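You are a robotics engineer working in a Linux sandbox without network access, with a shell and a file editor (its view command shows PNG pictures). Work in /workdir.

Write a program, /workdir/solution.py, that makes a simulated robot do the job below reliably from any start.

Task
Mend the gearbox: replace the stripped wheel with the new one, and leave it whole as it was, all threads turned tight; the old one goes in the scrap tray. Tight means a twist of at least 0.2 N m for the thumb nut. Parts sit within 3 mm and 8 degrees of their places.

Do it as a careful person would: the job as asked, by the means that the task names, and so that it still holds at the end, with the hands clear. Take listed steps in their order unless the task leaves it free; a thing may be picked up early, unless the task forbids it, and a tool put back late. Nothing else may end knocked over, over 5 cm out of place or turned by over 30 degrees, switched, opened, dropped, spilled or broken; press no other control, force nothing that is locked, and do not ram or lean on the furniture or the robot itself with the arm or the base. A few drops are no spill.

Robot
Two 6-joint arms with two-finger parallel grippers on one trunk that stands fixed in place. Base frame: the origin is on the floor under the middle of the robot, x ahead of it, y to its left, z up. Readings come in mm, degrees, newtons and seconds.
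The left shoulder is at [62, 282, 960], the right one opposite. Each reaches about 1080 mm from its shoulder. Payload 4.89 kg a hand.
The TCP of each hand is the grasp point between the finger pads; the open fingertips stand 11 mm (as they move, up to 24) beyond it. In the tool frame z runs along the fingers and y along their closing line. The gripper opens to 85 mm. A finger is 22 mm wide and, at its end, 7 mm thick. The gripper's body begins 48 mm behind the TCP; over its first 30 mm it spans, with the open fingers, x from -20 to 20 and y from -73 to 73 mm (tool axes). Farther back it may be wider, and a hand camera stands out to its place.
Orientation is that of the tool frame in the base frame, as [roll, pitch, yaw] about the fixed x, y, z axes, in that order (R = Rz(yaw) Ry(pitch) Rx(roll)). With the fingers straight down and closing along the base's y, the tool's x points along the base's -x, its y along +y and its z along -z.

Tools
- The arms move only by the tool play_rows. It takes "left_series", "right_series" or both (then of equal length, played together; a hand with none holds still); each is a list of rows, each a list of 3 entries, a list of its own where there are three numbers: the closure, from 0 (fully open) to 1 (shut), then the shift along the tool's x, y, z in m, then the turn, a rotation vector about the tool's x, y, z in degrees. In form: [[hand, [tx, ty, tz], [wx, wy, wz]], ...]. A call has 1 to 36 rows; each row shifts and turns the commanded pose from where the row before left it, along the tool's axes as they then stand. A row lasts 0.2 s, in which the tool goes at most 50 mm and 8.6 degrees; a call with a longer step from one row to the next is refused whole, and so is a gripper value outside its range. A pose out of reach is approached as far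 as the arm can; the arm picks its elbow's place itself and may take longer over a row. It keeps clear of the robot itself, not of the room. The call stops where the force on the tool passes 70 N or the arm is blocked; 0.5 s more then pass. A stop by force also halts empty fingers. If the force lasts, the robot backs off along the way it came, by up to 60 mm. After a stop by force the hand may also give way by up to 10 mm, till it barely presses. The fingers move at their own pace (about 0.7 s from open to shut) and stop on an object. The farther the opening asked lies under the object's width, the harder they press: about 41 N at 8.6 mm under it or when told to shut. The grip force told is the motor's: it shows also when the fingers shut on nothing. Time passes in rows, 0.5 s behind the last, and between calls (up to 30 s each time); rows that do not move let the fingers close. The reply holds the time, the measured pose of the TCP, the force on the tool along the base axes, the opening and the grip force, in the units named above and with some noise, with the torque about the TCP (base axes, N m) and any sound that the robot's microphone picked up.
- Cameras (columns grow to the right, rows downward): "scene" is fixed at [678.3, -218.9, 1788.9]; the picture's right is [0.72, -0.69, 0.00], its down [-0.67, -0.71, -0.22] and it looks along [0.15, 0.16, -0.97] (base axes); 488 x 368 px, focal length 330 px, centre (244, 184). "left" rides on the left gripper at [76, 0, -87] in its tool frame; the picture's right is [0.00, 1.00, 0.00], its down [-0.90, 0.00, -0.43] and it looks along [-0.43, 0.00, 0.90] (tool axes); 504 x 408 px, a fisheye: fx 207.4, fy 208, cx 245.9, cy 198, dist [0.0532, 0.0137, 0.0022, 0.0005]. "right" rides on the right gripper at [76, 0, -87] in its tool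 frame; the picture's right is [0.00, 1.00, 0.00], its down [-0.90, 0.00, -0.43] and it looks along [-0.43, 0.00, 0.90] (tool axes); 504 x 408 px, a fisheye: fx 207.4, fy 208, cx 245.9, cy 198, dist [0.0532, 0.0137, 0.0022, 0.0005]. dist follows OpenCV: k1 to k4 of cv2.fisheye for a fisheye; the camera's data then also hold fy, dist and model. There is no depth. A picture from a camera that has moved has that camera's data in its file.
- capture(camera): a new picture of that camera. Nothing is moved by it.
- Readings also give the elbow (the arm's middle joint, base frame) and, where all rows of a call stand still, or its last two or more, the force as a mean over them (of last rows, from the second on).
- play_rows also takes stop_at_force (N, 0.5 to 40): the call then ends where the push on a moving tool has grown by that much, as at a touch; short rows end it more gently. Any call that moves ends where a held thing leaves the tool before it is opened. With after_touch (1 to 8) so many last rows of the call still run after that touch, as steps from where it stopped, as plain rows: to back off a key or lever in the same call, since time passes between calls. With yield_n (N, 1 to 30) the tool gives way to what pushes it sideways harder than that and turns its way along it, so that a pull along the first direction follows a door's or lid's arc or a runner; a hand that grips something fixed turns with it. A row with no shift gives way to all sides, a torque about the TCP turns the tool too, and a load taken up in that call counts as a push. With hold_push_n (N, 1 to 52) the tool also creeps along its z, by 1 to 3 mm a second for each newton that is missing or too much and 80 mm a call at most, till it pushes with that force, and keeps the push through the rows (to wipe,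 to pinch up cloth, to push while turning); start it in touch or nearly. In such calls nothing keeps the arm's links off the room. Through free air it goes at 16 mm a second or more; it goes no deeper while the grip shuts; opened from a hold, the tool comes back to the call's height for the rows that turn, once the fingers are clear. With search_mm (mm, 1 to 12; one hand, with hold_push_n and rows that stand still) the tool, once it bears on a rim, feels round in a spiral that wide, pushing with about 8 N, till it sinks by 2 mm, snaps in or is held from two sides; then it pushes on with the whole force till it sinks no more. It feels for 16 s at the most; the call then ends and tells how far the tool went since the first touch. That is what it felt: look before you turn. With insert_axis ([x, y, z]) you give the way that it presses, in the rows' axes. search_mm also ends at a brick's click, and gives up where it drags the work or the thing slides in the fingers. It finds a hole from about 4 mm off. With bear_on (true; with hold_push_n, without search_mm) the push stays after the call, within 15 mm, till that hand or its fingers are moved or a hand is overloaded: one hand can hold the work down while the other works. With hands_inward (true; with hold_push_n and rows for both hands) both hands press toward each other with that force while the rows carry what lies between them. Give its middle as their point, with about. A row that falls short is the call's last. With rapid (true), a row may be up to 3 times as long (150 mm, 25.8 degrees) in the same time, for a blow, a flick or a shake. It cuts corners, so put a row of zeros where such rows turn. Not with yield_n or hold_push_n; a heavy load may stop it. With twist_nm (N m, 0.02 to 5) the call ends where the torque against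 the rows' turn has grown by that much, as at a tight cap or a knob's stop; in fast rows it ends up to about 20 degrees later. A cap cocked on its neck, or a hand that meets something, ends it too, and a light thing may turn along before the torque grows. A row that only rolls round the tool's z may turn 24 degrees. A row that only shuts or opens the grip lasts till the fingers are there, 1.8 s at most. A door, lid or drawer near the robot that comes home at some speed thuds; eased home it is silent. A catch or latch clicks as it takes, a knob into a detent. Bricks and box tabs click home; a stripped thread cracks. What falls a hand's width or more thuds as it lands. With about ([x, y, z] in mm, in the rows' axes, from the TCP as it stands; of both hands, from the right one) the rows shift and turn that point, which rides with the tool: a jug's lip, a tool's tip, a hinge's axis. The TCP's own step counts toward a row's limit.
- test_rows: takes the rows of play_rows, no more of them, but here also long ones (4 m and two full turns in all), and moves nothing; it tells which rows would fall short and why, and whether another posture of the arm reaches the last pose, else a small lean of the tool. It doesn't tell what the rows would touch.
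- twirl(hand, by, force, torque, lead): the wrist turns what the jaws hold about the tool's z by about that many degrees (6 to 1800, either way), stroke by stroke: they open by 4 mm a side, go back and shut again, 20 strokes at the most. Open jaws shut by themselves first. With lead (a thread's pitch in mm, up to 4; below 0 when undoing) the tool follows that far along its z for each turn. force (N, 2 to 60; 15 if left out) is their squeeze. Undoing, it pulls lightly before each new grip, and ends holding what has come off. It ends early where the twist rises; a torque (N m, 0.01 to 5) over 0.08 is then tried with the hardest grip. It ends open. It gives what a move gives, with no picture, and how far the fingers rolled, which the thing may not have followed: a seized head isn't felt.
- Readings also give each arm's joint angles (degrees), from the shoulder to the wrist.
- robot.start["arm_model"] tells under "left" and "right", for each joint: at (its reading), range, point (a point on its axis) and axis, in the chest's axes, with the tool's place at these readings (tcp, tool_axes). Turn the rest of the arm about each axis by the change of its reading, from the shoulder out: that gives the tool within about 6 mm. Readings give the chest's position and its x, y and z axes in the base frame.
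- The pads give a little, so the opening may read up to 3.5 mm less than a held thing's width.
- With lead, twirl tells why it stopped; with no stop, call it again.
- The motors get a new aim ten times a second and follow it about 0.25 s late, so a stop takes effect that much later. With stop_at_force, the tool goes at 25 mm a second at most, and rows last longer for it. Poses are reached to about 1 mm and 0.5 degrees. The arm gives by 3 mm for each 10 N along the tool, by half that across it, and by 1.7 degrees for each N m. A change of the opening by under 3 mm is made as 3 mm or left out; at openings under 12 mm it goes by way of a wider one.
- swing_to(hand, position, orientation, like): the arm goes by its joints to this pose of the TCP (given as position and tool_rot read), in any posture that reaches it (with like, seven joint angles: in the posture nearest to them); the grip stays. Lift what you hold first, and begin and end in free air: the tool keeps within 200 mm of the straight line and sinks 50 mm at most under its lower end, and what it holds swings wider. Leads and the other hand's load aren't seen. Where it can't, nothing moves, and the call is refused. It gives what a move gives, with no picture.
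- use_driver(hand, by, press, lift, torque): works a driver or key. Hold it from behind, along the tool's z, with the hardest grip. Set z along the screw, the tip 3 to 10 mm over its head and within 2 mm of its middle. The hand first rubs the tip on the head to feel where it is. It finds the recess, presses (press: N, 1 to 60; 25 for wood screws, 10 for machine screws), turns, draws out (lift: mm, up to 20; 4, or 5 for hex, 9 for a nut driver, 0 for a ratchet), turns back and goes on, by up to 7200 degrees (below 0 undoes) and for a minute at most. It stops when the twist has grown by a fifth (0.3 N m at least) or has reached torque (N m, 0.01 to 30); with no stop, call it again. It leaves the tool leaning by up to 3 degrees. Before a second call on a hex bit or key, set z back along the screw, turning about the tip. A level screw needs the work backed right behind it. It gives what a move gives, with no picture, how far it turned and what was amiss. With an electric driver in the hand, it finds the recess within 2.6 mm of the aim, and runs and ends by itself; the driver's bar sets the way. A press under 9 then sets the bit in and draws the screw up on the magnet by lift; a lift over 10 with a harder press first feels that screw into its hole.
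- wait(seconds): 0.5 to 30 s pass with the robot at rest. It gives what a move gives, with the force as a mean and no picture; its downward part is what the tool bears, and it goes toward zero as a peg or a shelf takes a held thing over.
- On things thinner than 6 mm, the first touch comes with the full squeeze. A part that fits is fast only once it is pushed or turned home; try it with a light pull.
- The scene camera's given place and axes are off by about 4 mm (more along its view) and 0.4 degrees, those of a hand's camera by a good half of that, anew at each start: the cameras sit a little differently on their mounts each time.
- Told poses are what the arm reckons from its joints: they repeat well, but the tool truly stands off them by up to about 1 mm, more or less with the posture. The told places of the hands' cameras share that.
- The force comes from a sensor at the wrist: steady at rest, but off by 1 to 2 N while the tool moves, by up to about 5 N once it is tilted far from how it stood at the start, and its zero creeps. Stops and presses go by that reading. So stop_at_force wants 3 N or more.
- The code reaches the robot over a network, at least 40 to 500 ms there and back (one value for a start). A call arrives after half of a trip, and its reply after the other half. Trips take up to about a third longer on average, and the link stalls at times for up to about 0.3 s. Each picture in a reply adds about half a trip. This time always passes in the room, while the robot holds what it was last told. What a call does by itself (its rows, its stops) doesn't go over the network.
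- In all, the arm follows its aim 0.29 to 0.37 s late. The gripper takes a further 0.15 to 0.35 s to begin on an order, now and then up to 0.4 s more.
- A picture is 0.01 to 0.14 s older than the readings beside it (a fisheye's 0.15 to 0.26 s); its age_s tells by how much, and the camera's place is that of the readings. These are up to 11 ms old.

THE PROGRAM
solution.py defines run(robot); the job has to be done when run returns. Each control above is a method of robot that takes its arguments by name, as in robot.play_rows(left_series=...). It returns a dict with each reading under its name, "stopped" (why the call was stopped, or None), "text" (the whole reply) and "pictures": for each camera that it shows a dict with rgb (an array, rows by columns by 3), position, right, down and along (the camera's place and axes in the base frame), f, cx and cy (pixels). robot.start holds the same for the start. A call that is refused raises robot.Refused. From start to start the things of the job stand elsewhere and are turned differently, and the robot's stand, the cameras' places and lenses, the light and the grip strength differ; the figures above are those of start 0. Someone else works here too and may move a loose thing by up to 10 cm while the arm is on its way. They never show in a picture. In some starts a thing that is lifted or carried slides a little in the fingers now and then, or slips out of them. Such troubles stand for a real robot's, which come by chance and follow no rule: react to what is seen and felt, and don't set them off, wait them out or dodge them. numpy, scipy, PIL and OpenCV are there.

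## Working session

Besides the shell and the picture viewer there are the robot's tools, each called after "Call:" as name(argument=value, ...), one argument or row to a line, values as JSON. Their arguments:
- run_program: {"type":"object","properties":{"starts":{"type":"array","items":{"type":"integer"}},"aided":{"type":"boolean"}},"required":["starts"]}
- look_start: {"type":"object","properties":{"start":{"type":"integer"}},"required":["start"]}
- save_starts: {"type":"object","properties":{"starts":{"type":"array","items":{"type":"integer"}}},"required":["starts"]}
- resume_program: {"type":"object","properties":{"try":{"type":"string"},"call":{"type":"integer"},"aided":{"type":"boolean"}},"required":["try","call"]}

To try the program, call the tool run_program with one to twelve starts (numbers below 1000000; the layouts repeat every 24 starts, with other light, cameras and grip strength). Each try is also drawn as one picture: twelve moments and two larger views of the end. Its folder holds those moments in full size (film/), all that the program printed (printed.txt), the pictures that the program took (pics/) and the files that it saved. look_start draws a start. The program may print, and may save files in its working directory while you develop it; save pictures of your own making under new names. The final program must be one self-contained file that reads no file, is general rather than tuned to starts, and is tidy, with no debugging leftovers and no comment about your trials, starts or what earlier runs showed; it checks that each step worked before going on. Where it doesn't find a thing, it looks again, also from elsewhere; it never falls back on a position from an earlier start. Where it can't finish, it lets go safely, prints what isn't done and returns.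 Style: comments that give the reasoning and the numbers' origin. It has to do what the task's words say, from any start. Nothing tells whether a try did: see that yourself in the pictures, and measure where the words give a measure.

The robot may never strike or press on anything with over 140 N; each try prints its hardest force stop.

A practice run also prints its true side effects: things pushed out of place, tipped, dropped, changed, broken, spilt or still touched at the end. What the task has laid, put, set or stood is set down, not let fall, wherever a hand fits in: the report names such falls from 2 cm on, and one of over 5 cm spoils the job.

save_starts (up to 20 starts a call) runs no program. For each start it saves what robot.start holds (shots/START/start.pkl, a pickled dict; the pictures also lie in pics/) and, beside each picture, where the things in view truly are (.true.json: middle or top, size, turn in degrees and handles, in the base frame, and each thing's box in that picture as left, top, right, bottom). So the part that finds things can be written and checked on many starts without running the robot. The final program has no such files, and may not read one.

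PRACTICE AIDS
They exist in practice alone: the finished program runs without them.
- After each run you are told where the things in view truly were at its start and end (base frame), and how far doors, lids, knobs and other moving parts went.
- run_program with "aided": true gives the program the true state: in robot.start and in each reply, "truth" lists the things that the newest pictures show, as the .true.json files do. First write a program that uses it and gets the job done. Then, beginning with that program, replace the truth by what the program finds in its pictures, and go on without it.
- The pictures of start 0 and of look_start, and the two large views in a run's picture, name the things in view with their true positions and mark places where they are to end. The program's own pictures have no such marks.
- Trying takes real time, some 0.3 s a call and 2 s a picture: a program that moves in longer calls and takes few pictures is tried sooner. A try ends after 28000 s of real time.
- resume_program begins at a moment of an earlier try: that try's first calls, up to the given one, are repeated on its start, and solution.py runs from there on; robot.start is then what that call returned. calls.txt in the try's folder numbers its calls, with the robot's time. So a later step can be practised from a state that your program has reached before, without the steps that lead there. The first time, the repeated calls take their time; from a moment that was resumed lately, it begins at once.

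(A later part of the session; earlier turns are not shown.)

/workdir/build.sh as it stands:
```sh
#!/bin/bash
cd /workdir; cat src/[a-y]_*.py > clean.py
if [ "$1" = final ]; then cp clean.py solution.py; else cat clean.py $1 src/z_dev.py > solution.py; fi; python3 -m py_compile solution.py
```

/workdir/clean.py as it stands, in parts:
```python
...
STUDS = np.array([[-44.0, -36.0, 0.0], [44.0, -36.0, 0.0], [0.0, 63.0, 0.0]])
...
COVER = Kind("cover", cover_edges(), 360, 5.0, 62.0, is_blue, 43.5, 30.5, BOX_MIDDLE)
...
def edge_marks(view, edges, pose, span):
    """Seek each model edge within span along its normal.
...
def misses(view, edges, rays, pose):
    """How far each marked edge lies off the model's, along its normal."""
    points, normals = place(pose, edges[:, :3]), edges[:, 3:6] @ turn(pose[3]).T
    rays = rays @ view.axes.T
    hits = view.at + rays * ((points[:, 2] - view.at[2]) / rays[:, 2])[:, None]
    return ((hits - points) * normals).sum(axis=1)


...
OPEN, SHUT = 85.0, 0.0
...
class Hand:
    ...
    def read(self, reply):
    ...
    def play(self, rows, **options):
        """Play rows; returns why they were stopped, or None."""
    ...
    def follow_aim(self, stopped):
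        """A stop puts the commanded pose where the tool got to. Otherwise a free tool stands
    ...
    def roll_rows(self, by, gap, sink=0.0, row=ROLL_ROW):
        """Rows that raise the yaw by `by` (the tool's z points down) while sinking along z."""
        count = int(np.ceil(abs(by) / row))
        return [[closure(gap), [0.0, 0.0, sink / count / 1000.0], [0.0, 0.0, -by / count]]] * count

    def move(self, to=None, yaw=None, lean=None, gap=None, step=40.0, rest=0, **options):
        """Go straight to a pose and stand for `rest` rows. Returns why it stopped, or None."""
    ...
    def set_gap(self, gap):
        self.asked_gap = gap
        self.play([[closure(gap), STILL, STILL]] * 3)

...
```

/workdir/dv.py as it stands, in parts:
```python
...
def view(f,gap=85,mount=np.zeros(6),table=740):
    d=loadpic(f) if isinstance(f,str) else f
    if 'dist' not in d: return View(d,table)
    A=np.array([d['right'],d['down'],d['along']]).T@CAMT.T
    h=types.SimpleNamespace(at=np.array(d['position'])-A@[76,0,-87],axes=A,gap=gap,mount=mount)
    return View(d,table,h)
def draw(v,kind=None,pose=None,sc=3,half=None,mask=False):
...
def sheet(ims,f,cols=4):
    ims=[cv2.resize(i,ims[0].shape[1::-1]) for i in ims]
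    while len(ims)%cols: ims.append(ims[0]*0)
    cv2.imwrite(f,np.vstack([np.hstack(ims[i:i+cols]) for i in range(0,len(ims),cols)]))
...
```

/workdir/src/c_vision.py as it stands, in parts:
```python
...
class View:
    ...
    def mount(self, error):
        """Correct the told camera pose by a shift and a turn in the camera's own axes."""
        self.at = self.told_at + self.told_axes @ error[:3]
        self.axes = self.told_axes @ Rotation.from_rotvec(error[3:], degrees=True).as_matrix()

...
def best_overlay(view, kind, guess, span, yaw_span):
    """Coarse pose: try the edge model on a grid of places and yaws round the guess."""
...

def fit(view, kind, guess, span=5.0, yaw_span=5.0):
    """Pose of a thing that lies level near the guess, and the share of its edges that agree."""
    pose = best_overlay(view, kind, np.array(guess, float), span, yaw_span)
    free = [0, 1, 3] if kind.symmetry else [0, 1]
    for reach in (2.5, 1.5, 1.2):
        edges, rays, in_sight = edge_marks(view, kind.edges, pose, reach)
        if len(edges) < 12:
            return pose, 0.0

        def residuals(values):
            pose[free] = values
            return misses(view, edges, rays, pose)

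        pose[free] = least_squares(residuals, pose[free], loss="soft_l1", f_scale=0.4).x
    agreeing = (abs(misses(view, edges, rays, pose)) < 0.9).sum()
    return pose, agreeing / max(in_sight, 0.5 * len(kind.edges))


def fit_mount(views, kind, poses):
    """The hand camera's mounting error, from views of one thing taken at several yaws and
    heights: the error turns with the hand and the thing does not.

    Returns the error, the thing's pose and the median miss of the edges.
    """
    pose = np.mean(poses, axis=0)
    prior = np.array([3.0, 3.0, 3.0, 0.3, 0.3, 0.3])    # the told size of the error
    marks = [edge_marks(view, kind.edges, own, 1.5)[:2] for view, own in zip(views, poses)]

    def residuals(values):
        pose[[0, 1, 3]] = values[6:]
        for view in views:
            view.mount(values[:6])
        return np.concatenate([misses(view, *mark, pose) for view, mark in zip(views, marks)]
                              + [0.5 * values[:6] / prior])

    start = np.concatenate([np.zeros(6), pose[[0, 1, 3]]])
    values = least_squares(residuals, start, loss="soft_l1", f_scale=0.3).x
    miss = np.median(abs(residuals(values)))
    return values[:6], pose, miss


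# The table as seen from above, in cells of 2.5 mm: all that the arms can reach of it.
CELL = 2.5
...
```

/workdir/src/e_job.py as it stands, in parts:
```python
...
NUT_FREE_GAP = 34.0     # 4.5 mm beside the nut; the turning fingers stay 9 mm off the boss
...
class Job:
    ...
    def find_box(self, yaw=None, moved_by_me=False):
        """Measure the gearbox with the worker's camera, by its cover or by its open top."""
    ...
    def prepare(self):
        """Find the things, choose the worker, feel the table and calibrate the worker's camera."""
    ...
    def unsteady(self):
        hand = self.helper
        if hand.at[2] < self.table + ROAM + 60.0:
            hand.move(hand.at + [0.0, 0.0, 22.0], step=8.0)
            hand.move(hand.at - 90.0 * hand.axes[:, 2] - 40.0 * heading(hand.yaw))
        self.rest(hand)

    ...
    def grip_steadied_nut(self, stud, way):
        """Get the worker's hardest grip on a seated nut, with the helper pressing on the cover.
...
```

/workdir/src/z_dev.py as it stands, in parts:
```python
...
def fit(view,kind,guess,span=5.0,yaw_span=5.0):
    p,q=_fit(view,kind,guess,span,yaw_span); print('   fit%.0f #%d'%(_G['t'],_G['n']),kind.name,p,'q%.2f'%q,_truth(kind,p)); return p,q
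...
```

```bash
cd /workdir; for r in runs/011_start0 runs/012_start1; do cut -c1-200 $r/printed.txt | grep -v '^\.\.\.' | grep -v 'fit.* cover' | head -90; done
```

```text
  survey 5 #5 
  feel_to 15 #9 to 780.0 {'step': 5.0} False l [770.3 179.9 780.1] y0.2 l0.1 F[-0.4  0.   0.4] T0.00 gap24.8
  feel_to 18 #10 to 750.0  True l [770.3 179.9 765. ] y0.2 l0.1 F[-0.5 -0.5  1.2] T0.00 gap24.8
   mount [-0.93 -1.59  0.06 -0.09  0.17  0.04] [834.89  67.75 772.48 -33.17] 0.11662955924389407
  prepare 40 #27 worker left table 740.5 {'new wheel': array([885.  , 277.5 , 740.48,   0.  ]), 'tray': array([ 715.  , -170.  ,  740.48,    0.  ])}
   fit41 #29 thumb nut [779.26  62.26 777.48   0.  ] q1.00 err [2.26 1.26] dz 0.5 yaw 0.0 tilt 0
  feel_to 47 #33 to 807.0 {'step': 4.0} False l [778.9  61.8 807.5] y-21.8 l0.0 F[-0.2  0.3  0.1] T0.01 gap36.7
  align 48 #34 l err [ 0.09 -0.06  0.32] 0.1
  feel_to 59 #38 to 811.7  True r [854.2   5.5 816.7] y110.4 l45.0 F[1.7 2.9 1.1] T0.29 gap0.0
  steady 64 #41 True (array([855.41,   4.49, 817.72]), np.float64(110.17663560995027), 45.0) r [854.1   5.6 816.5] y110.3 l45.1 F[-0.25 -1.5  11.78] T0.27 gap0.0
  twist 68 #44 0.000 l [778.6  61.8 805.6] y-21.8 l0.1 F[ 0.04 -0.15  0.06] T0.01 gap36.7
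grip 40.9
turn -4.7 T 0.110 [777.8  60.9 806.2] [-1.51 -2.37  1.47] [-0.25 -1.5  11.78]
turn -9.8 T 0.150 [778.1  60.9 806.2] [-1.01 -2.81  1.37] [-0.25 -1.5  11.78]
turn -14.4 T 0.220 [778.7  61.  806.1] [-1.47 -2.56  1.92] [-0.25 -1.5  11.78]
turn -19.4 T 0.260 [779.1  61.4 806.1] [-0.97 -2.14  1.91] [-0.25 -1.5  11.78]
turn -24.5 T 0.260 [778.6  61.6 806. ] [0.04 0.04 2.  ] [-0.25 -1.5  11.78]
turn -29.8 T 0.210 [778.2  61.9 805.9] [0.77 0.69 0.37] [-0.25 -1.5  11.78]
turn -34.8 T 0.170 [778.4  61.5 805.9] [ 0.77 -0.12 -0.04] [-0.25 -1.5  11.78]
turn -39.6 T 0.270 [778.2  61.7 805.9] [0.86 0.91 0.12] [-0.25 -1.5  11.78]
turn -44.5 T 0.300 [778.3  61.5 805.9] [-1.14  1.86  0.36] [-0.25 -1.5  11.78]
turn -49.6 T 0.240 [778.3  61.6 805.9] [-1.5  -1.5   0.12] [-0.25 -1.5  11.78]
  twist 89 #59 0.103 l [778.4  61.8 805.9] y-71.6 l-0.2 F[-1.94 -1.85  0.17] T0.08 gap24.8
[ 0.64  1.73 11.32]
TRUE [('gear hous', [842.0, 79.0], -34.0), ('thumb nut', [778.0, 63.0], -52.0), ('thumb nut', [851.0, 14.0], -34.0), ('thumb nut', [870.0, 120.0], -34.0)]
turn -4.9 T 0.190 [778.7  62.5 805.9] [-0.6   3.51  1.9 ] [ 0.64  1.73 11.32]
turn -9.8 T 0.180 [778.5  62.6 805.8] [0.85 2.97 0.05] [ 0.64  1.73 11.32]
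turn -15.3 T 0.070 [778.9  62.3 805.8] [0.89 1.3  0.12] [ 0.64  1.73 11.32]
turn -19.8 T 0.180 [778.6  62.5 805.8] [ 0.35  0.5  -0.1 ] [ 0.64  1.73 11.32]
turn -24.7 T 0.230 [778.7  61.8 805.7] [ 0.85 -0.01  0.2 ] [ 0.64  1.73 11.32]
turn -29.8 T 0.220 [778.4  62.1 805.7] [ 0.76  0.7  -0.01] [ 0.64  1.73 11.32]
turn -35.0 T 0.160 [778.5  61.9 805.7] [0.7  0.63 0.03] [ 0.64  1.73 11.32]
turn -40.0 T 0.170 [778.5  61.8 805.7] [-1.07  1.79 -0.01] [ 0.64  1.73 11.32]
turn -44.6 T 0.280 [778.4  61.7 805.7] [0.56 0.3  0.1 ] [ 0.64  1.73 11.32]
turn -49.6 T 0.320 [778.2  61.9 805.7] [ 0.72  0.53 -0.36] [ 0.64  1.73 11.32]
  twist 115 #78 0.127 l [778.2  61.9 805.7] y-71.8 l0.1 F[ 1.2   0.69 -0.29] T0.08 gap24.8
[ 0.38  1.68 11.63]
TRUE [('gear hous', [842.0, 79.0], -34.0), ('thumb nut', [778.0, 63.0], -55.0), ('thumb nut', [851.0, 14.0], -34.0), ('thumb nut', [870.0, 120.0], -34.0)]
   fit129 #87 thumb nut [851.82  15.77 777.48   0.  ] q0.97 err [0.82 1.77] dz 0.5 yaw 0.0 tilt 0
  feel_to 136 #91 to 807.0 {'step': 4.0} False l [852.2  14.9 806.7] y126.3 l-0.0 F[-0.1  0.4  0.3] T-0.01 gap37.3
  align 137 #92 l err [ 0.23 -0.48  0.22] 0.2
  steady 142 #94 False (array([823.28, 146.12, 802.72]), np.float64(-1.8232930289031728), 45.0) r [ 699.8 -290.7 1040.1] y-0.1 l20.0 F[ 0.78  0.78 -0.52] T-0.04 gap84.8
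   fit146 #97 thumb nut [852.4   15.43 777.48   0.  ] q1.00 err [1.4  1.43] dz 0.5 yaw 0.0 tilt 0
  feel_to 153 #101 to 807.0 {'step': 4.0} False l [852.3  15.2 806.6] y-53.4 l0.1 F[-0.2  0.1  0.3] T0.01 gap37.6
  align 154 #102 l err [0.02 0.17 0.22] 0.0
  feel_to 164 #106 to 811.7  True r [770.2  64.8 816.7] y-5.2 l45.0 F[0.2 1.7 0. ] T-0.14 gap0.0
  steady 169 #109 True (array([769.58,  64.89, 817.72]), np.float64(-4.935003094580431), 45.0) r [770.3  65.  816.4] y-5.3 l45.2 F[-4.71 -0.71 10.32] T-0.14 gap0.0
  twist 172 #112 0.007 l [852.   15.3 805.5] y-53.4 l0.1 F[0.01 0.06 0.58] T0.01 gap37.6
grip 41.3
turn -4.7 T 0.103 [851.5  14.6 806.2] [-1.51 -2.13  1.56] [-4.71 -0.71 10.32]
turn -9.6 T 0.163 [851.5  14.6 806.1] [-1.7  -2.19  1.61] [-4.71 -0.71 10.32]
turn -14.4 T 0.193 [851.6  14.7 806.1] [-1.65 -2.44  1.78] [-4.71 -0.71 10.32]
turn -19.7 T 0.183 [851.7  14.9 806.1] [-3.82 -0.87  2.2 ] [-4.71 -0.71 10.32]
turn -24.6 T 0.083 [851.5  15.  806.1] [-3.74 -0.91  2.17] [-4.71 -0.71 10.32]
turn -29.7 T 0.133 [851.7  14.8 806. ] [-2.65 -2.02  2.27] [-4.71 -0.71 10.32]
turn -34.4 T 0.273 [851.7  15.3 806. ] [-2.4   0.55  2.16] [-4.71 -0.71 10.32]
turn -39.5 T 0.243 [851.7  14.9 805.9] [ 0.96 -0.61  1.57] [-4.71 -0.71 10.32]
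turn -44.7 T 0.153 [851.9  15.4 805.8] [-1.41  1.57  2.5 ] [-4.71 -0.71 10.32]
turn -49.5 T 0.153 [851.8  15.2 805.7] [1.31 0.57 1.76] [-4.71 -0.71 10.32]
  twist 194 #127 0.047 l [851.8  15.2 805.7] y-103.1 l0.0 F[1.82 0.93 2.07] T0.00 gap24.8
[-2.17  1.27 11.55]
TRUE [('gear hous', [843.0, 80.0], -34.0), ('thumb nut', [779.0, 64.0], -55.0), ('thumb nut', [852.0, 14.0], -51.0), ('thumb nut', [871.0, 121.0], -34.0)]
   fit207 #136 thumb nut [872.05 121.85 777.48   0.  ] q0.97 err [1.05 0.85] dz 0.5 yaw 0.0 tilt 0
  feel_to 212 #139 to 807.0 {'step': 4.0} False l [872.3 122.  806.5] y-106.3 l-0.0 F[ 0.1 -0.2  0.3] T0.00 gap36.7
  align 215 #143 l err [-0.59  0.12 -0.28] -0.1
  feel_to 225 #147 to 813.4  True r [776.6  62.5 818.3] y25.3 l30.0 F[1.7 2.3 0.5] T-0.06 gap0.0
  steady 230 #150 True (array([777.55,  63.42, 819.37]), np.float64(25.073515676947984), 30.0) r [776.8  62.8 818.1] y25.2 l30.1 F[-2.64 -1.43 12.33] T-0.06 gap0.0
  twist 234 #153 -0.007 l [871.1 122.1 805.1] y-106.3 l-0.1 F[ 0.22  0.01 -0.03] T-0.01 gap36.7
grip 40.9
turn -4.9 T 0.147 [871.2 121.8 805.8] [2.34 0.42 1.94] [-2.64 -1.43 12.33]
turn -9.6 T 0.107 [871.2 121.6 805.7] [ 2.04 -0.2   1.94] [-2.64 -1.43 12.33]
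turn -14.6 T 0.167 [871.1 121.5 805.6] [ 1.97 -0.21  1.79] [-2.64 -1.43 12.33]
turn -19.6 T 0.257 [871.1 121.4 805.6] [1.69 0.1  2.13] [-2.64 -1.43 12.33]
turn -24.5 T 0.267 [871.1 121.3 805.6] [-0.29 -1.36  2.12] [-2.64 -1.43 12.33]
turn -29.7 T 0.217 [871.5 121.5 805.5] [ 3.18 -1.29  1.76] [-2.64 -1.43 12.33]
turn -34.7 T 0.187 [871.3 121.4 805.4] [ 3.92 -1.8   1.04] [-2.64 -1.43 12.33]
turn -39.7 T 0.157 [871.2 121.3 805.4] [-0.34 -1.86  1.83] [-2.64 -1.43 12.33]
turn -44.5 T 0.267 [871.2 121.3 805.3] [ 2.   -2.27  1.5 ] [-2.64 -1.43 12.33]
turn -49.5 T 0.337 [870.9 121.  805.4] [ 3.81 -2.57 -0.1 ] [-2.64 -1.43 12.33]
  twist 255 #168 0.170 l [870.8 121.3 805.4] y-156.1 l-0.3 F[ 3.49 -1.89 -0.14] T0.16 gap24.8
[-3.02  0.81 12.24]
TRUE [('gear hous', [843.0, 81.0], -34.0), ('thumb nut', [779.0, 64.0], -55.0), ('thumb nut', [852.0, 15.0], -51.0), ('thumb nut', [871.0, 122.0], -51.0)]


cut: runs/012_start1/printed.txt: No such file or directory
```

```bash
cd /workdir && cut -c1-250 runs/011_start1/printed.txt | grep -v '^\.\.\.' | head -60; cat runs/011_start1/calls.txt | cut -c1-150 | tail -8
```

```text
  survey 4 #5 
   fit8 #7 cover [ 818.2   -44.7   772.   -110.71] q0.57 err [-1.17 -1.47] dz 0.0 yaw 0.3 tilt 0
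   fit8 #7 cover [ 818.2   -44.7   772.   -110.71] q0.57 err [-1.17 -1.47] dz 0.0 yaw 0.3 tilt 0
  survey 12 #11 
   fit16 #13 cover [ 818.    -45.27  772.   -109.96] q0.42 err [-1.31 -1.88] dz 0.0 yaw 1.0 tilt 0
   fit16 #13 cover [ 818.    -45.27  772.   -109.96] q0.42 err [-1.31 -1.88] dz 0.0 yaw 1.0 tilt 0
   fit20 #15 cover [ 605.43 -380.21  772.     44.46] q0.31 err [-236.03 -322.57] dz 0.0 yaw 155.5 tilt 0
  survey 34 #23 
   fit38 #25 cover [ 818.03  -45.22  772.   -110.08] q0.39 err [-1.29 -1.85] dz 0.0 yaw 0.9 tilt 0
   fit38 #25 cover [ 818.03  -45.22  772.   -110.08] q0.39 err [-1.29 -1.85] dz 0.0 yaw 0.9 tilt 0
   fit42 #27 cover [ 602.79 -382.57  772.     44.46] q0.36 err [-238.66 -324.93] dz 0.0 yaw 155.5 tilt 0
  survey 54 #35 
   fit58 #37 cover [ 817.86  -45.45  772.   -110.12] q0.36 err [-1.46 -2.1 ] dz 0.0 yaw 0.9 tilt 0
   fit58 #37 cover [ 817.86  -45.45  772.   -110.12] q0.36 err [-1.46 -2.1 ] dz 0.0 yaw 0.9 tilt 0
   fit62 #39 cover [ 603.81 -382.74  772.     44.45] q0.32 err [-237.64 -325.1 ] dz 0.0 yaw 155.4 tilt 0
  prepare62 raised Unfinished('the cover is nowhere to be seen')
CRASH 61.9 39 Traceback (most recent call last):
  File "solution.py", line 1495, in run
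    try: _run(_Robot(robot))
         ~~~~^^^^^^^^^^^^^^^
  File "solution.py", line 1423, in run
    job=Job(robot); job.prepare()
                    ~~~~~~~~~~~^^
  File "solution.py", line 1476, in g
    try: r=f(self,*a,**k)
           ~^^^^^^^^^^^^^
  File "solution.py", line 845, in prepare
    cover = self.search(COVER, self.table + HOUSING_TOP)
  File "solution.py", line 798, in search
    raise Unfinished(f"the {kind.name} is nowhere to be seen")
<run_path>.Unfinished: the cover is nowhere to be seen




32 51.6 s play_rows
33 51.7 s capture
34 54.1 s play_rows
35 54.1 s capture
36 57.8 s play_rows
37 57.9 s capture
38 61.9 s play_rows
39 62.0 s capture
```

```bash
cd /workdir && ls runs/011_start1/pics | head -20; cat > t.py <<'E'
from dv import *
import glob
fs=sorted(glob.glob('runs/011_start1/pics/*right.png'))
print(fs)
ims=[]
for f in (fs[1],fs[3]):
    v=view(f)
    p,q=fit(v,COVER,np.array([818,-45,772,-110.]),5,5); print(p,q, v.at)
    ims+= [cv2.resize(draw(v),(400,400)),draw(v,COVER,p)]
sheet(ims,'v/a.png',4)
E
python3 t.py
```

```text
000_left.json
000_left.png
000_right.json
000_right.png
000_scene.json
000_scene.png
003_left.json
003_left.png
004_right.json
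004_right.png
005_scene.json
005_scene.png
007_right.json
007_right.png
010_left.json
010_left.png
011_right.json
011_right.png
012_scene.json
012_scene.png
['runs/011_start1/pics/000_right.png', 'runs/011_start1/pics/004_right.png', 'runs/011_start1/pics/007_right.png', 'runs/011_start1/pics/011_right.png', 'runs/011_start1/pics/014_right.png', 'runs/011_start1/pics/017_right.png', 'runs/011_start1/pics/025_right.png', 'runs/011_start1/pics/029_right.png', 'runs/011_start1/pics/032_right.png', 'runs/011_start1/pics/039_right.png', 'runs/011_start1/pics/044_right.png', 'runs/011_start1/pics/047_right.png']
[ 815.55  -50.17  772.   -110.66] 0.8 [ 598.5 -290.  1095.5]
[ 815.37  -50.11  772.   -110.51] 0.8 [ 599.  -289.2 1095.9]
```

View /workdir/v/a.png

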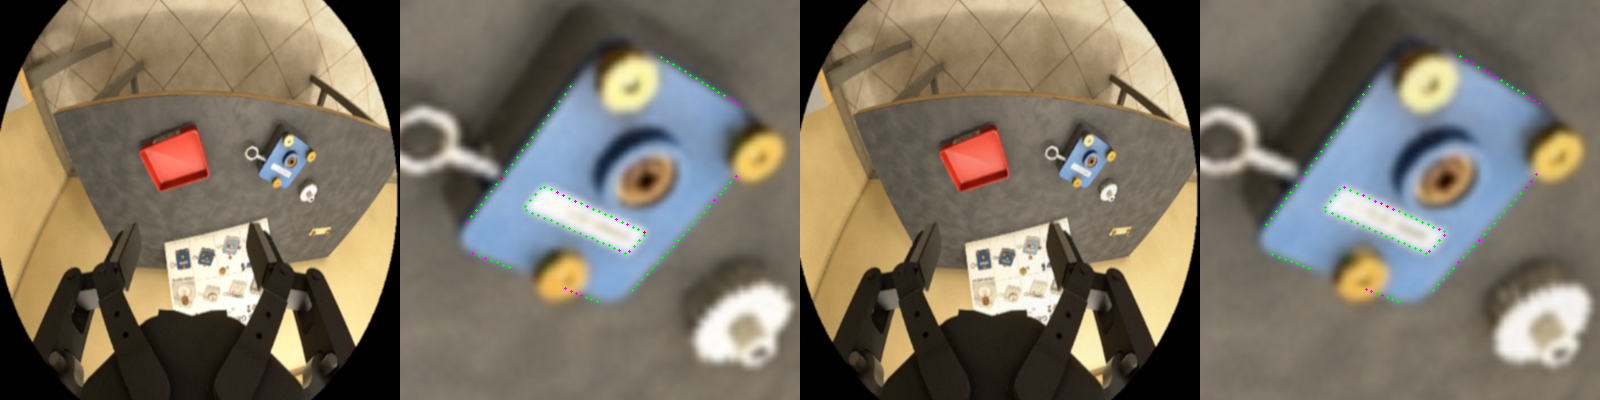

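```bash
cd /workdir && cat > t.py <<'E'
from dv import *
import glob
fs=sorted(glob.glob('runs/011_start1/pics/*right.png'))
ims=[]
for f in (fs[2],fs[4]):
    v=view(f)
    p,q=fit(v,COVER,np.array([818,-45,772,-110.]),5,5); print(p,q, v.at)
    ims+= [cv2.resize(draw(v),(400,400)),draw(v,COVER,p)]
    e,r,n=edge_marks(v,COVER.edges,p,1.2); print(n,len(e),misses(v,e,r,p))
sheet(ims,'v/a.png',4)
E
python3 t.py
```

```text
[ 818.17  -44.77  772.   -110.41] 0.5826086956521739 [801.3 -52.1 943.7]
115 104 [-1.53 -1.56 -1.5  -1.52 -1.56 -1.54 -1.51 -1.49 -1.51 -1.54 -1.55 -1.59 -1.52 -0.62 -0.57 -0.57 -0.56 -0.51 -0.56 -0.53 -0.51 -0.52 -0.47 -0.39 -0.4  -0.33
  0.06 -0.3  -0.37 -0.36 -0.6  -0.48 -0.41 -1.6  -1.64 -1.59 -1.58 -1.64 -1.58 -1.6  -1.63 -1.59 -1.6  -1.57 -1.54 -1.59 -1.56 -1.57 -1.06 -0.67 -0.88 -0.83
 -0.94 -0.98 -0.87 -0.64 -0.94 -0.95 -0.83 -0.68 -1.3  -1.4  -1.4  -1.21 -0.04  0.04  0.12  0.01 -0.34 -0.13 -0.14 -0.15 -0.24 -0.1  -0.11 -0.17 -0.06 -0.09
 -0.26 -0.05 -0.15 -0.06 -0.05 -0.06 -0.02 -0.11 -0.24 -0.04 -0.38 -0.25 -0.3  -0.12 -0.29 -0.24 -0.33 -0.18 -0.19 -0.07 -0.34 -0.24 -0.21 -0.08 -0.16 -0.32]
[ 817.99  -45.28  772.   -110.07] 0.3739130434782609 [801.4 -51.8 917. ]
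115 102 [-1.23 -1.34 -1.33 -1.36 -1.39 -1.44 -1.39 -1.46 -1.45 -1.5  -1.53 -1.5  -1.56 -1.59 -1.58 -1.61 -1.54 -1.44 -1.46 -1.43 -1.35 -1.36 -1.3  -1.31 -1.22 -1.25
 -1.17 -1.12 -0.99 -1.02 -0.38 -1.22 -1.04 -0.99 -0.98 -1.08 -0.95 -1.   -1.73 -1.77 -1.76 -1.72 -1.74 -1.72 -1.72 -1.74 -1.7  -1.73 -1.71 -1.69 -1.72 -1.65
 -1.68 -0.99 -1.02 -0.84 -0.92 -1.04 -1.04 -1.14 -1.2  -1.13 -0.36 -0.32 -0.35 -0.32 -0.38 -0.27 -0.26 -0.16 -0.19 -0.23 -0.19 -0.14 -0.02 -0.06 -0.08 -0.1
  0.07  0.21  0.15  0.28  0.37  0.25 -0.18 -0.27 -0.22 -0.32 -0.36 -0.25 -0.33 -0.34 -0.24 -0.3  -0.36 -0.33 -0.26 -0.35 -0.26 -0.34 -0.32 -0.37]
```

View /workdir/v/a.png

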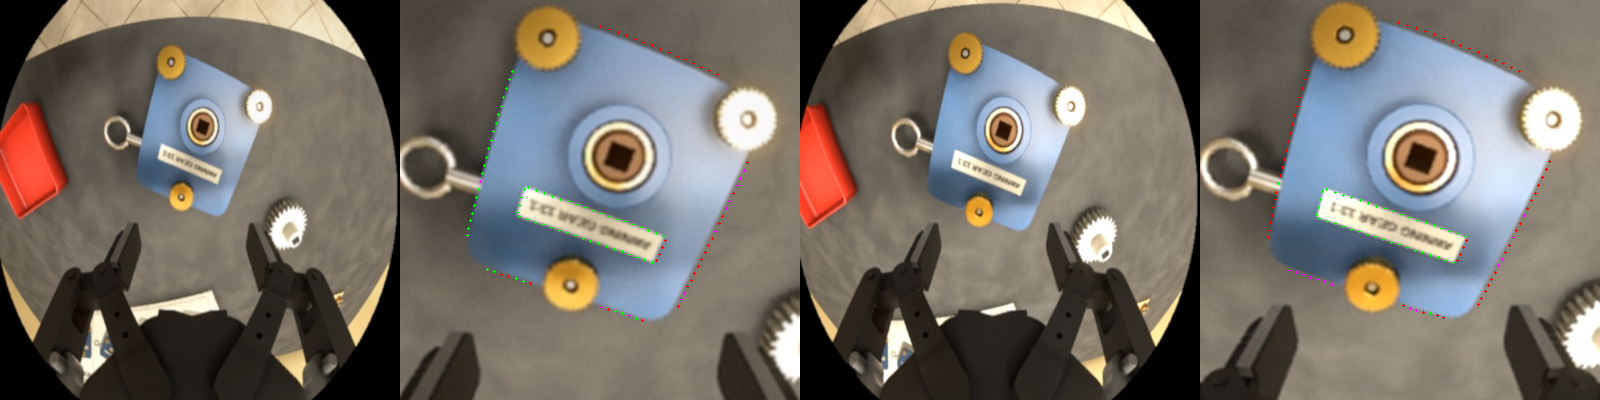

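```bash
cd /workdir && python3 - <<'E'
s=open('src/c_vision.py').read()
s=s.replace('''        """Correct the told camera pose by a shift and a turn in the camera's own axes."""
''','''        """Correct the told camera pose by a shift and a turn in the camera's own axes."""
        self.calibrated = error.any()
''')
a=s.index('def fit(view'); b=s.index('# The table as seen from above')
s=s[:a]+'''def fit(view, kind, guess, span=5.0, yaw_span=5.0):
    """Pose of a thing that lies level near the guess, and the share of its edges that agree."""
    pose = best_overlay(view, kind, np.array(guess, float), span, yaw_span)
    # A camera that is not calibrated may sit 4 mm higher than told, which shrinks all it shows.
    free = [0, 1] + [2] * (not view.calibrated) + [3] * (kind.symmetry > 0)
    for reach in (2.5, 1.5, 1.2):
        edges, rays, in_sight = edge_marks(view, kind.edges, pose, reach)
        if len(edges) < 12:
            return pose, 0.0

        def residuals(values):
            pose[free] = values
            return np.append(misses(view, edges, rays, pose), 0.25 * (pose[2] - guess[2]))

        lowest, highest = np.full(4, -np.inf), np.full(4, np.inf)
        lowest[2], highest[2] = guess[2] - 9.0, guess[2] + 9.0
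        pose[free] = least_squares(residuals, pose[free], bounds=(lowest[free], highest[free]),
                                   loss="soft_l1", f_scale=0.4).x
    agreeing = (abs(misses(view, edges, rays, pose)) < 0.9).sum()
    pose[2] = guess[2]
    return pose, agreeing / max(in_sight, 0.5 * len(kind.edges))


def fit_mount(views, kind, poses):
    """The hand camera's mounting error, from views of one thing taken at several yaws and
    heights: the error turns with the hand and the thing does not.

    Returns the error, the thing's pose and the median miss of the edges.
    """
    pose = np.mean(poses, axis=0)
    prior = np.array([3.0, 3.0, 3.0, 0.3, 0.3, 0.3])    # the told size of the error

    def residuals(values):
        pose[[0, 1, 3]] = values[6:]
        for view in views:
            view.mount(values[:6])
        return np.concatenate([misses(view, *mark, pose) for view, mark in zip(views, marks)]
                              + [0.5 * values[:6] / prior])

    values = np.concatenate([np.zeros(6), pose[[0, 1, 3]]])
    for reach in (3.0, 1.5):
        marks = [edge_marks(view, kind.edges, own, reach)[:2] for view, own in zip(views, poses)]
        values = least_squares(residuals, values, loss="soft_l1", f_scale=0.3).x
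        miss = np.median(abs(residuals(values)))
        poses = [pose] * len(views)
    return values[:6], pose, miss


'''+s[b:]
open('src/c_vision.py','w').write(s)
E
python3 t.py | grep -v '^ \|^1'
cat > exp.py <<'E'

def run(robot):
    job=Job(robot); job.prepare()
    hand=job.worker
    def nuts():
        t=robot.capture(camera=hand.side)['truth']; print('TRUE',[(x['name'][:9],x['yaw']) for x in t if x['name'] in('thumb nut','gear housing')])
    nuts()
    for k in (0,1,2):
        tcp,z=job.grip_steadied_nut(STUDS[k],-1); yaw=hand.yaw
        print('grip',robot.wait(seconds=0.5)[hand.side+'_grasp_force'])
        for rep in range(4):
            if k==1:
                hand.set_gap(NUT_FREE_GAP)
                r=robot.twirl(hand=hand.side,by=45.,force=60,torque=(0.22,0.3,0.4,0.6)[rep]); hand.read(r); hand.follow_aim('x')
            else:
                lim=(0.2,0.26,0.32,0.4)[rep]
                s=hand.play(hand.roll_rows(-48.,SHUT,row=4 if k==0 else 16),twist_nm=lim)
                print('lim',lim,s,'turn %.1f T %.3f'%(hand.yaw-yaw,hand.torque[2]-z),hand.at,hand.force)
            hand.set_gap(NUT_FREE_GAP); hand.move(tcp,yaw=yaw); nuts()
            if rep<3: hand.set_gap(SHUT)
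        job.unsteady()
    job.find_box()
E
./build.sh exp.py
```

```text
[ 819.05  -45.58  772.   -110.5 ] 0.991304347826087 [801.3 -52.1 943.7]
[ 819.26  -45.53  772.   -110.51] 0.9391304347826087 [801.4 -51.8 917. ]
```

Call:
run_program(
  starts=[1,2,3],
  aided=true,
)

```text
start 1: the program ran to its end; ended at 106 s after 72 calls; force stops 0; side effects: none; picture: runs/012_start1/film.png
truly, at the start (base frame, mm): gear housing middle [832.0, -48.0, 765.0], turned -111.0 degrees; worm shaft middle [846.0, -85.0, 758.0], turned -111.0 degrees; new wheel middle [936.0, 90.0, 763.0], turned -53.0 degrees; bronze bush middle [819.0, -43.0, 777.0], turned -111.0 degrees; gear cover middle [832.0, -48.0, 781.0], turned -111.0 degrees; thumb nut middle [801.0, 11.0, 784.0], turned -111.0 degrees; thumb nut middle [770.0, -72.0, 784.0], turned -111.0 degrees; thumb nut middle [878.0, -65.0, 784.0], turned -111.0 degrees; stripped wheel middle [819.0, -43.0, 766.0], turned -111.0 degrees; scrap tray top [849.0, -339.0, 744.0], turned -72.0 degrees; scrap tray middle [849.0, -339.0, 755.0], turned -72.0 degrees
truly, at the end (base frame, mm): gear housing middle [832.0, -48.0, 765.0], turned -111.0 degrees; worm shaft middle [846.0, -85.0, 758.0], turned -111.0 degrees; new wheel middle [936.0, 90.0, 763.0], turned -53.0 degrees; bronze bush middle [819.0, -43.0, 777.0], turned -111.0 degrees; gear cover middle [832.0, -48.0, 781.0], turned -111.0 degrees; thumb nut middle [801.0, 11.0, 784.0], turned -111.0 degrees; thumb nut middle [770.0, -72.0, 784.0], turned -111.0 degrees; thumb nut middle [878.0, -65.0, 784.0], turned -111.0 degrees; stripped wheel middle [819.0, -43.0, 766.0], turned -111.0 degrees; scrap tray top [849.0, -339.0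, 744.0], turned -72.0 degrees; scrap tray middle [849.0, -339.0, 755.0], turned -72.0 degrees
.................................................................................................................................................................................................................................................................................................................................................................................................................................................................................................................................................................................................................................................................................................................................................................................................................................................................................................................................................................................................................................................................................................................................................................................................................................................................................................................................................................................................................................................................................................................................................................................................................................................................................................................................................................................................................................................................................................................................................................................................................................................................................................................................................................................................................................................................................................................................................................................................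..................................................................................................................................................................................................

start 2: the program ran to its end; ended at 318 s after 166 calls; force stops 0; side effects: none; picture: runs/012_start2/film.png
truly, at the start (base frame, mm): gear housing middle [771.0, 29.0, 765.0], turned -133.0 degrees; worm shaft middle [770.0, -11.0, 758.0], turned -133.0 degrees; new wheel middle [826.0, 238.0, 763.0], turned -167.0 degrees; bronze bush middle [761.0, 38.0, 777.0], turned -133.0 degrees; gear cover middle [771.0, 29.0, 781.0], turned -133.0 degrees; thumb nut middle [765.0, 95.0, 784.0], turned -133.0 degrees; thumb nut middle [704.0, 31.0, 784.0], turned -133.0 degrees; thumb nut middle [806.0, -5.0, 784.0], turned -133.0 degrees; stripped wheel middle [761.0, 38.0, 766.0], turned -133.0 degrees; scrap tray top [870.0, -195.0, 744.0], turned -96.0 degrees; scrap tray middle [870.0, -195.0, 755.0], turned -96.0 degrees
truly, at the end (base frame, mm): gear housing middle [837.0, 32.0, 765.0], turned 142.0 degrees; worm shaft middle [798.0, 29.0, 758.0], turned 142.0 degrees; new wheel middle [826.0, 238.0, 763.0], turned -167.0 degrees; bronze bush middle [845.0, 43.0, 777.0], turned 142.0 degrees; gear cover middle [837.0, 32.0, 781.0], turned 142.0 degrees; thumb nut middle [902.0, 44.0, 784.0], turned 124.0 degrees; thumb nut middle [833.0, 99.0, 784.0], turned 129.0 degrees; thumb nut middle [806.0, -6.0, 784.0], turned 123.0 degrees; stripped wheel middle [846.0, 43.0, 766.0], turned 142.0 degrees; scrap tray top [870.0, -195.0, 744.0], turned -96.0 degrees; scrap tray middle [870.0, -195.0, 755.0], turned -96.0 degrees; leaflet middle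 [1069.0, 54.0, 873.0], turned -90.0 degrees
...................................................................................................................................................................................................................................................................................................................................................................................................................................................................................................................................................................................................................................................................................................................................................................................................................................................................................................................................................................................................................................................................................................................................................................................................................................................................................................................................................................................................................................................................................................................................................................................................................................................................................................................................................................................................................................................................................................................................................................................................................................................................................................................................................................................................................................................................................................................................................................................................................................................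................................................................................................................................................

start 3: the program ran to its end; ended at 301 s after 174 calls; force stops 0; side effects: none; picture: runs/012_start3/film.png
truly, at the start (base frame, mm): gear housing middle [743.0, 36.0, 765.0], turned -53.0 degrees; worm shaft middle [781.0, 29.0, 758.0], turned -53.0 degrees; new wheel middle [814.0, 197.0, 763.0], turned -70.0 degrees; bronze bush middle [732.0, 28.0, 777.0], turned -53.0 degrees; gear cover middle [743.0, 36.0, 781.0], turned -53.0 degrees; thumb nut middle [676.0, 42.0, 784.0], turned -53.0 degrees; thumb nut middle [730.0, -29.0, 784.0], turned -53.0 degrees; thumb nut middle [782.0, 66.0, 784.0], turned -53.0 degrees; stripped wheel middle [732.0, 28.0, 766.0], turned -53.0 degrees; scrap tray top [936.0, -16.0, 744.0], turned 101.0 degrees
truly, at the end (base frame, mm): gear housing middle [731.0, 69.0, 765.0], turned -94.0 degrees; worm shaft middle [755.0, 38.0, 758.0], turned -94.0 degrees; new wheel middle [814.0, 197.0, 763.0], turned -70.0 degrees; bronze bush middle [718.0, 69.0, 777.0], turned -93.0 degrees; gear cover middle [731.0, 69.0, 781.0], turned -94.0 degrees; thumb nut middle [684.0, 116.0, 784.0], turned -106.0 degrees; thumb nut middle [679.0, 28.0, 784.0], turned -114.0 degrees; thumb nut middle [780.0, 66.0, 784.0], turned -115.0 degrees; stripped wheel middle [717.0, 69.0, 766.0], turned -93.0 degrees; scrap tray top [936.0, -16.0, 744.0], turned 101.0 degrees; scrap tray middle [936.0, -16.0, 755.0], turned 101.0 degrees; leaflet middle [1164.0, -56.0, 873.0], turned -87.0 degrees
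................................................................................................................................................................................................................................................................................................................................................................................................................................................................................................................................................................................................................................................................................................................................................................................................................................................................................................................................................................................................................................................................................................................................................................................................................................................................................................................................................................................................................................................................................................................................................................................................................................................................................................................................................................................................................................................................................................................................................................................................................................................................................................................................................................................................................................................................................................................................................................................................................................................................................................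...................................................................................................
```

```bash
cd /workdir; for r in runs/012_start*; do echo $r; cut -c1-220 $r/printed.txt | grep -v '^\.\.\.' | grep -v 'fit.* cover\|feel_to\|align\|twist [0-9]' | head -90; done
```

```text
runs/012_start1
  survey 4 #5 
   mount [ 0.81 -0.22 -3.52 -0.3   0.37  0.06] [ 818.25  -43.44  771.38 -110.44] 0.12868235504304243
  prepare 38 #27 worker right table 739.4 {'new wheel': array([935.  ,  82.5 , 739.38,   0.  ]), 'tray': array([ 832.5 , -300.  ,  739.38,    0.  ])}
TRUE [('gear hous', -111.0), ('thumb nut', -111.0), ('thumb nut', -111.0), ('thumb nut', -111.0)]
   fit40 #30 thumb nut [800.56   9.92 776.38   0.  ] q1.00 err [-0.44 -1.08] dz -0.6 yaw 0.0 tilt 0
  steady 51 #36 False (array([759.99, -75.39, 816.62]), np.float64(19.165700992331896), 45.0) l [ 700.2  289.6 1039.1] y0.0 l20.3 F[-1.25  0.41 -1.76] T-0.03 gap85.2
   fit54 #39 thumb nut [800.26  10.06 776.38   0.  ] q1.00 err [-0.74 -0.94] dz -0.6 yaw 0.0 tilt 0
  steady 65 #45 False (array([759.97, -75.22, 816.62]), np.float64(19.17560180224038), 45.0) l [ 699.7  290.6 1039.6] y0.2 l20.0 F[-1.02  0.73 -1.86] T-0.06 gap85.2
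   fit68 #48 thumb nut [800.48  10.03 776.38   0.  ] q1.00 err [-0.52 -0.97] dz -0.6 yaw 0.0 tilt 0
  steady 79 #54 False (array([760.07, -75.11, 816.62]), np.float64(19.185269829212615), 45.0) l [ 700.3  289.5 1039.5] y-0.0 l20.2 F[-1.36  0.5  -1.85] T-0.04 gap84.8
   fit82 #57 thumb nut [800.47   9.8  776.38   0.  ] q0.97 err [-0.53 -1.2 ] dz -0.6 yaw 0.0 tilt 0
  steady 92 #63 False (array([759.94, -75.36, 816.62]), np.float64(19.166092895620327), 45.0) l [ 700.3  290.3 1038.3] y-0.0 l20.1 F[-1.09  0.77 -1.51] T-0.07 gap85.2
   fit96 #66 thumb nut [800.34   9.82 776.38   0.  ] q1.00 err [-0.66 -1.18] dz -0.6 yaw 0.0 tilt 0
  steady 106 #72 False (array([759.9 , -75.35, 816.62]), np.float64(19.165634556190483), 45.0) l [ 699.3  290.7 1038.9] y-0.1 l20.0 F[-0.99  0.59 -1.72] T-0.05 gap85.2
CRASH 106.1 72 Traceback (most recent call last):
  File "solution.py", line 1504, in run
    try: _run(_Robot(robot))
         ~~~~^^^^^^^^^^^^^^^
  File "solution.py", line 1437, in run
    tcp,z=job.grip_steadied_nut(STUDS[k],-1); yaw=hand.yaw
          ~~~~~~~~~~~~~~~~~~~~~^^^^^^^^^^^^^
  File "solution.py", line 1268, in grip_steadied_nut
    raise Unfinished("a nut cannot be gripped with the housing held")
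<run_path>.Unfinished: a nut cannot be gripped with the housing held




runs/012_start2
  survey 4 #5 
   mount [ 0.13  0.93  7.06 -0.04  0.27  0.09] [ 762.65   37.34  771.81 -133.18] 0.1360249398285434
  prepare 43 #27 worker left table 739.8 {'new wheel': array([822.5 , 232.5 , 739.81,   0.  ]), 'tray': array([ 872.5 , -197.5 ,  739.81,    0.  ])}
TRUE [('gear hous', -133.0), ('thumb nut', -133.0), ('thumb nut', -133.0), ('thumb nut', -133.0)]
   fit46 #30 thumb nut [766.93  93.6  776.81   0.  ] q1.00 err [ 1.93 -1.4 ] dz -0.2 yaw 0.0 tilt 0
  steady 70 #42 True (array([774.32, -38.76, 803.69]), np.float64(18.56305845510676), 30.0) r [774.5 -38.7 803.5] y18.5 l30.1 F[-5.81 -3.51 13.86] T0.02 gap0.0
grip 43.9
lim 0.2 stopped in row 3 (left hand): the torque grew by the amount asked; the commanded pose is now the measured one turn -2.9 T -0.230 [766.8  94.1 805.5] [-0.2 -0.3  0.5]
TRUE [('gear hous', -134.0), ('thumb nut', -136.0), ('thumb nut', -134.0), ('thumb nut', -134.0)]
lim 0.26 stopped in row 3 (left hand): the torque grew by the amount asked; the commanded pose is now the measured one turn -2.4 T -0.170 [766.5  94.  804. ] [ 0.   0.3 -0.1]
TRUE [('gear hous', -134.0), ('thumb nut', -137.0), ('thumb nut', -134.0), ('thumb nut', -134.0)]
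lim 0.32 stopped in row 3 (left hand): the torque grew by the amount asked; the commanded pose is now the measured one turn -4.7 T -0.230 [766.4  94.  804. ] [-0.4  0.3  0.4]
TRUE [('gear hous', -134.0), ('thumb nut', -139.0), ('thumb nut', -134.0), ('thumb nut', -134.0)]
lim 0.4 stopped in row 12 (left hand): the torque grew by the amount asked; the commanded pose is now the measured one turn -43.2 T -0.210 [766.6  93.8 803. ] [-0.6  0.1 -0.1]
TRUE [('gear hous', -137.0), ('thumb nut', -154.0), ('thumb nut', -137.0), ('thumb nut', -137.0)]
   fit118 #72 thumb nut [706.8   34.45 776.81   0.  ] q1.00 err [ 2.8  -0.55] dz -0.2 yaw 0.0 tilt 0
  steady 143 #85 True (array([768.48, -46.08, 802.05]), np.float64(63.691098940020055), 45.0) r [769.  -45.5 801.9] y64.0 l45.4 F[-5.27 -1.85 13.46] T-0.06 gap0.0
grip 43.9
   !166 #92 twirl fingers rolled: 0.0 | strokes: 2 | stopped: the twist at the wrist rose to the torque asked for
TRUE [('gear hous', -137.0), ('thumb nut', -154.0), ('thumb nut', -140.0), ('thumb nut', -137.0)]
   !187 #98 twirl fingers rolled: 5.0 | strokes: 2 | stopped: the twist at the wrist rose to the torque asked for
TRUE [('gear hous', -137.0), ('thumb nut', -154.0), ('thumb nut', -144.0), ('thumb nut', -137.0)]
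   !209 #104 twirl fingers rolled: 0.0 | strokes: 2 | stopped: the twist at the wrist rose to the torque asked for
TRUE [('gear hous', -137.0), ('thumb nut', -154.0), ('thumb nut', -148.0), ('thumb nut', -137.0)]
   !225 #110 twirl fingers rolled: 45.0 | strokes: 1
TRUE [('gear hous', -137.0), ('thumb nut', -154.0), ('thumb nut', -150.0), ('thumb nut', -137.0)]
   fit240 #119 thumb nut [806.98  -6.28 776.81   0.  ] q1.00 err [ 1.98 -0.28] dz -0.2 yaw 0.0 tilt 0
  steady 266 #132 True (array([698.31,  34.07, 817.05]), np.float64(10.391128206094074), 45.0) r [698.7  34.1 816.6] y10.3 l45.3 F[-8.32 -2.97 13.61] T-0.02 gap0.0
grip 44.1
lim 0.2 stopped in row 3 (left hand): the torque grew by the amount asked; the commanded pose is now the measured one turn -10.5 T -0.057 [806.3  -6.1 804.9] [ 0.5  0.3 -0.4]
TRUE [('gear hous', -137.0), ('thumb nut', -155.0), ('thumb nut', -150.0), ('thumb nut', -134.0)]
lim 0.26 stopped in row 3 (left hand): the torque grew by the amount asked; the commanded pose is now the measured one turn -23.9 T -0.227 [807.1  -6.7 804.6] [-0.8 -1.4  0. ]
TRUE [('gear hous', -140.0), ('thumb nut', -157.0), ('thumb nut', -153.0), ('thumb nut', -147.0)]
lim 0.32 None turn -47.5 T 0.273 [807.   -6.1 803.4] [-2.  -0.8 -0.5]
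TRUE [('gear hous', -174.0), ('thumb nut', 169.0), ('thumb nut', 173.0), ('thumb nut', 167.0)]
lim 0.4 None turn -47.4 T 0.293 [807.6  -6.  803.9] [-0.6  0.2  0.1]
TRUE [('gear hous', 142.0), ('thumb nut', 124.0), ('thumb nut', 129.0), ('thumb nut', 123.0)]



runs/012_start3
  survey 5 #5 
   mount [ 1.39 -1.37  0.87 -0.13  0.15  0.04] [731.42  29.78 771.46 -52.56] 0.10160547884036884
  prepare 40 #28 worker left table 739.5 {'new wheel': array([812.5 , 197.5 , 739.46,   0.  ]), 'tray': array([937.5 , -10.  , 739.46,   0.  ])}
TRUE [('gear hous', -53.0), ('thumb nut', -53.0), ('thumb nut', -53.0), ('thumb nut', -53.0)]
   fit41 #31 thumb nut [677.35  42.57 776.46   0.  ] q0.70 err [1.35 0.57] dz -0.5 yaw 0.0 tilt 0
  steady 64 #43 True (array([808.45,  28.98, 803.35]), np.float64(97.31670783126), 30.0) r [808.5  29.  803.2] y97.4 l30.0 F[-3.49 -5.46 11.55] T0.02 gap0.0
grip 53.7
lim 0.2 stopped in row 3 (left hand): the torque grew by the amount asked; the commanded pose is now the measured one turn -3.2 T -0.130 [676.6  42.8 805. ] [ 0.9 -1.3  0. ]
TRUE [('gear hous', -53.0), ('thumb nut', -54.0), ('thumb nut', -53.0), ('thumb nut', -53.0)]
lim 0.26 stopped in row 3 (left hand): the torque grew by the amount asked; the commanded pose is now the measured one turn -6.8 T -0.190 [676.8  42.6 803.7] [-0.5  0.1  0.2]
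TRUE [('gear hous', -53.0), ('thumb nut', -58.0), ('thumb nut', -53.0), ('thumb nut', -53.0)]
lim 0.32 stopped in row 3 (left hand): the torque grew by the amount asked; the commanded pose is now the measured one turn -8.8 T -0.210 [676.7  42.6 803.8] [ 0.3  0.  -0.2]
TRUE [('gear hous', -53.0), ('thumb nut', -59.0), ('thumb nut', -53.0), ('thumb nut', -53.0)]
lim 0.4 stopped in row 6 (left hand): the torque grew by the amount asked; the commanded pose is now the measured one turn -18.4 T -0.190 [676.5  43.6 803.7] [ 0.3  0.5 -0.1]
TRUE [('gear hous', -54.0), ('thumb nut', -66.0), ('thumb nut', -54.0), ('thumb nut', -54.0)]
   fit106 #73 thumb nut [729.07 -25.   776.46   0.  ] q1.00 err [0.07 3.  ] dz -0.5 yaw 0.0 tilt 0
  steady 118 #80 False (array([667.16,  47.81, 816.7 ]), np.float64(-17.96455129864931), 45.0) r [ 701.5 -289.9 1040.2] y0.4 l20.1 F[-1.39 -0.11  0.25] T-0.02 gap85.2
   fit121 #83 thumb nut [729.47 -25.71 776.46   0.  ] q1.00 err [0.47 2.29] dz -0.5 yaw 0.0 tilt 0
  steady 143 #95 True (array([666.83,  44.97, 816.7 ]), np.float64(-2.9933609597465747), 45.0) r [667.3  44.6 816.5] y-3.1 l45.3 F[-6.16 -2.77 13.75] T0.01 gap0.0
grip 53.9
   !165 #102 twirl fingers rolled: 0.0 | strokes: 2 | stopped: the twist at the wrist rose to the torque asked for
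TRUE [('gear hous', -54.0), ('thumb nut', -67.0), ('thumb nut', -59.0), ('thumb nut', -54.0)]
   !186 #108 twirl fingers rolled: 0.0 | strokes: 2 | stopped: the twist at the wrist rose to the torque asked for
TRUE [('gear hous', -54.0), ('thumb nut', -67.0), ('thumb nut', -65.0), ('thumb nut', -54.0)]
   !208 #114 twirl fingers rolled: 23.0 | strokes: 2 | stopped: the twist at the wrist rose to the torque asked for
TRUE [('gear hous', -54.0), ('thumb nut', -67.0), ('thumb nut', -73.0), ('thumb nut', -54.0)]
   !223 #120 twirl fingers rolled: 45.0 | strokes: 1
TRUE [('gear hous', -54.0), ('thumb nut', -67.0), ('thumb nut', -75.0), ('thumb nut', -54.0)]
   fit236 #129 thumb nut [783.71  67.44 776.46   0.  ] q0.97 err [-0.29  2.44] dz -0.5 yaw 0.0 tilt 0
  steady 259 #141 True (array([674.98,  43.75, 818.35]), np.float64(27.01084504490187), 30.0) r [674.7  43.6 818.1] y27.3 l30.2 F[-7.12 -2.6  14.25] T-0.05 gap0.0
grip 53.5
lim 0.2 stopped in row 3 (left hand): the torque grew by the amount asked; the commanded pose is now the measured one turn -10.6 T -0.380 [784.1  67.1 804.9] [-2.7  1.7  0.2]
TRUE [('gear hous', -51.0), ('thumb nut', -64.0), ('thumb nut', -71.0), ('thumb nut', -72.0)]
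lim 0.26 stopped in row 2 (left hand): the torque grew by the amount asked; the commanded pose is now the measured one turn -2.1 T -0.260 [783.9  67.  804.2] [-1.4  0.6  0. ]
TRUE [('gear hous', -53.0), ('thumb nut', -65.0), ('thumb nut', -73.0), ('thumb nut', -74.0)]
lim 0.32 stopped in row 2 (left hand): the torque grew by the amount asked; the commanded pose is now the measured one turn -2.9 T -0.290 [783.7  66.8 804.2] [-0.9  0.3  0. ]
TRUE [('gear hous', -57.0), ('thumb nut', -70.0), ('thumb nut', -77.0), ('thumb nut', -78.0)]
lim 0.4 None turn -47.0 T 0.240 [783.8  67.1 804.3] [-0.9 -1.  -0.1]
TRUE [('gear hous', -94.0), ('thumb nut', -106.0), ('thumb nut', -114.0), ('thumb nut', -115.0)]
```

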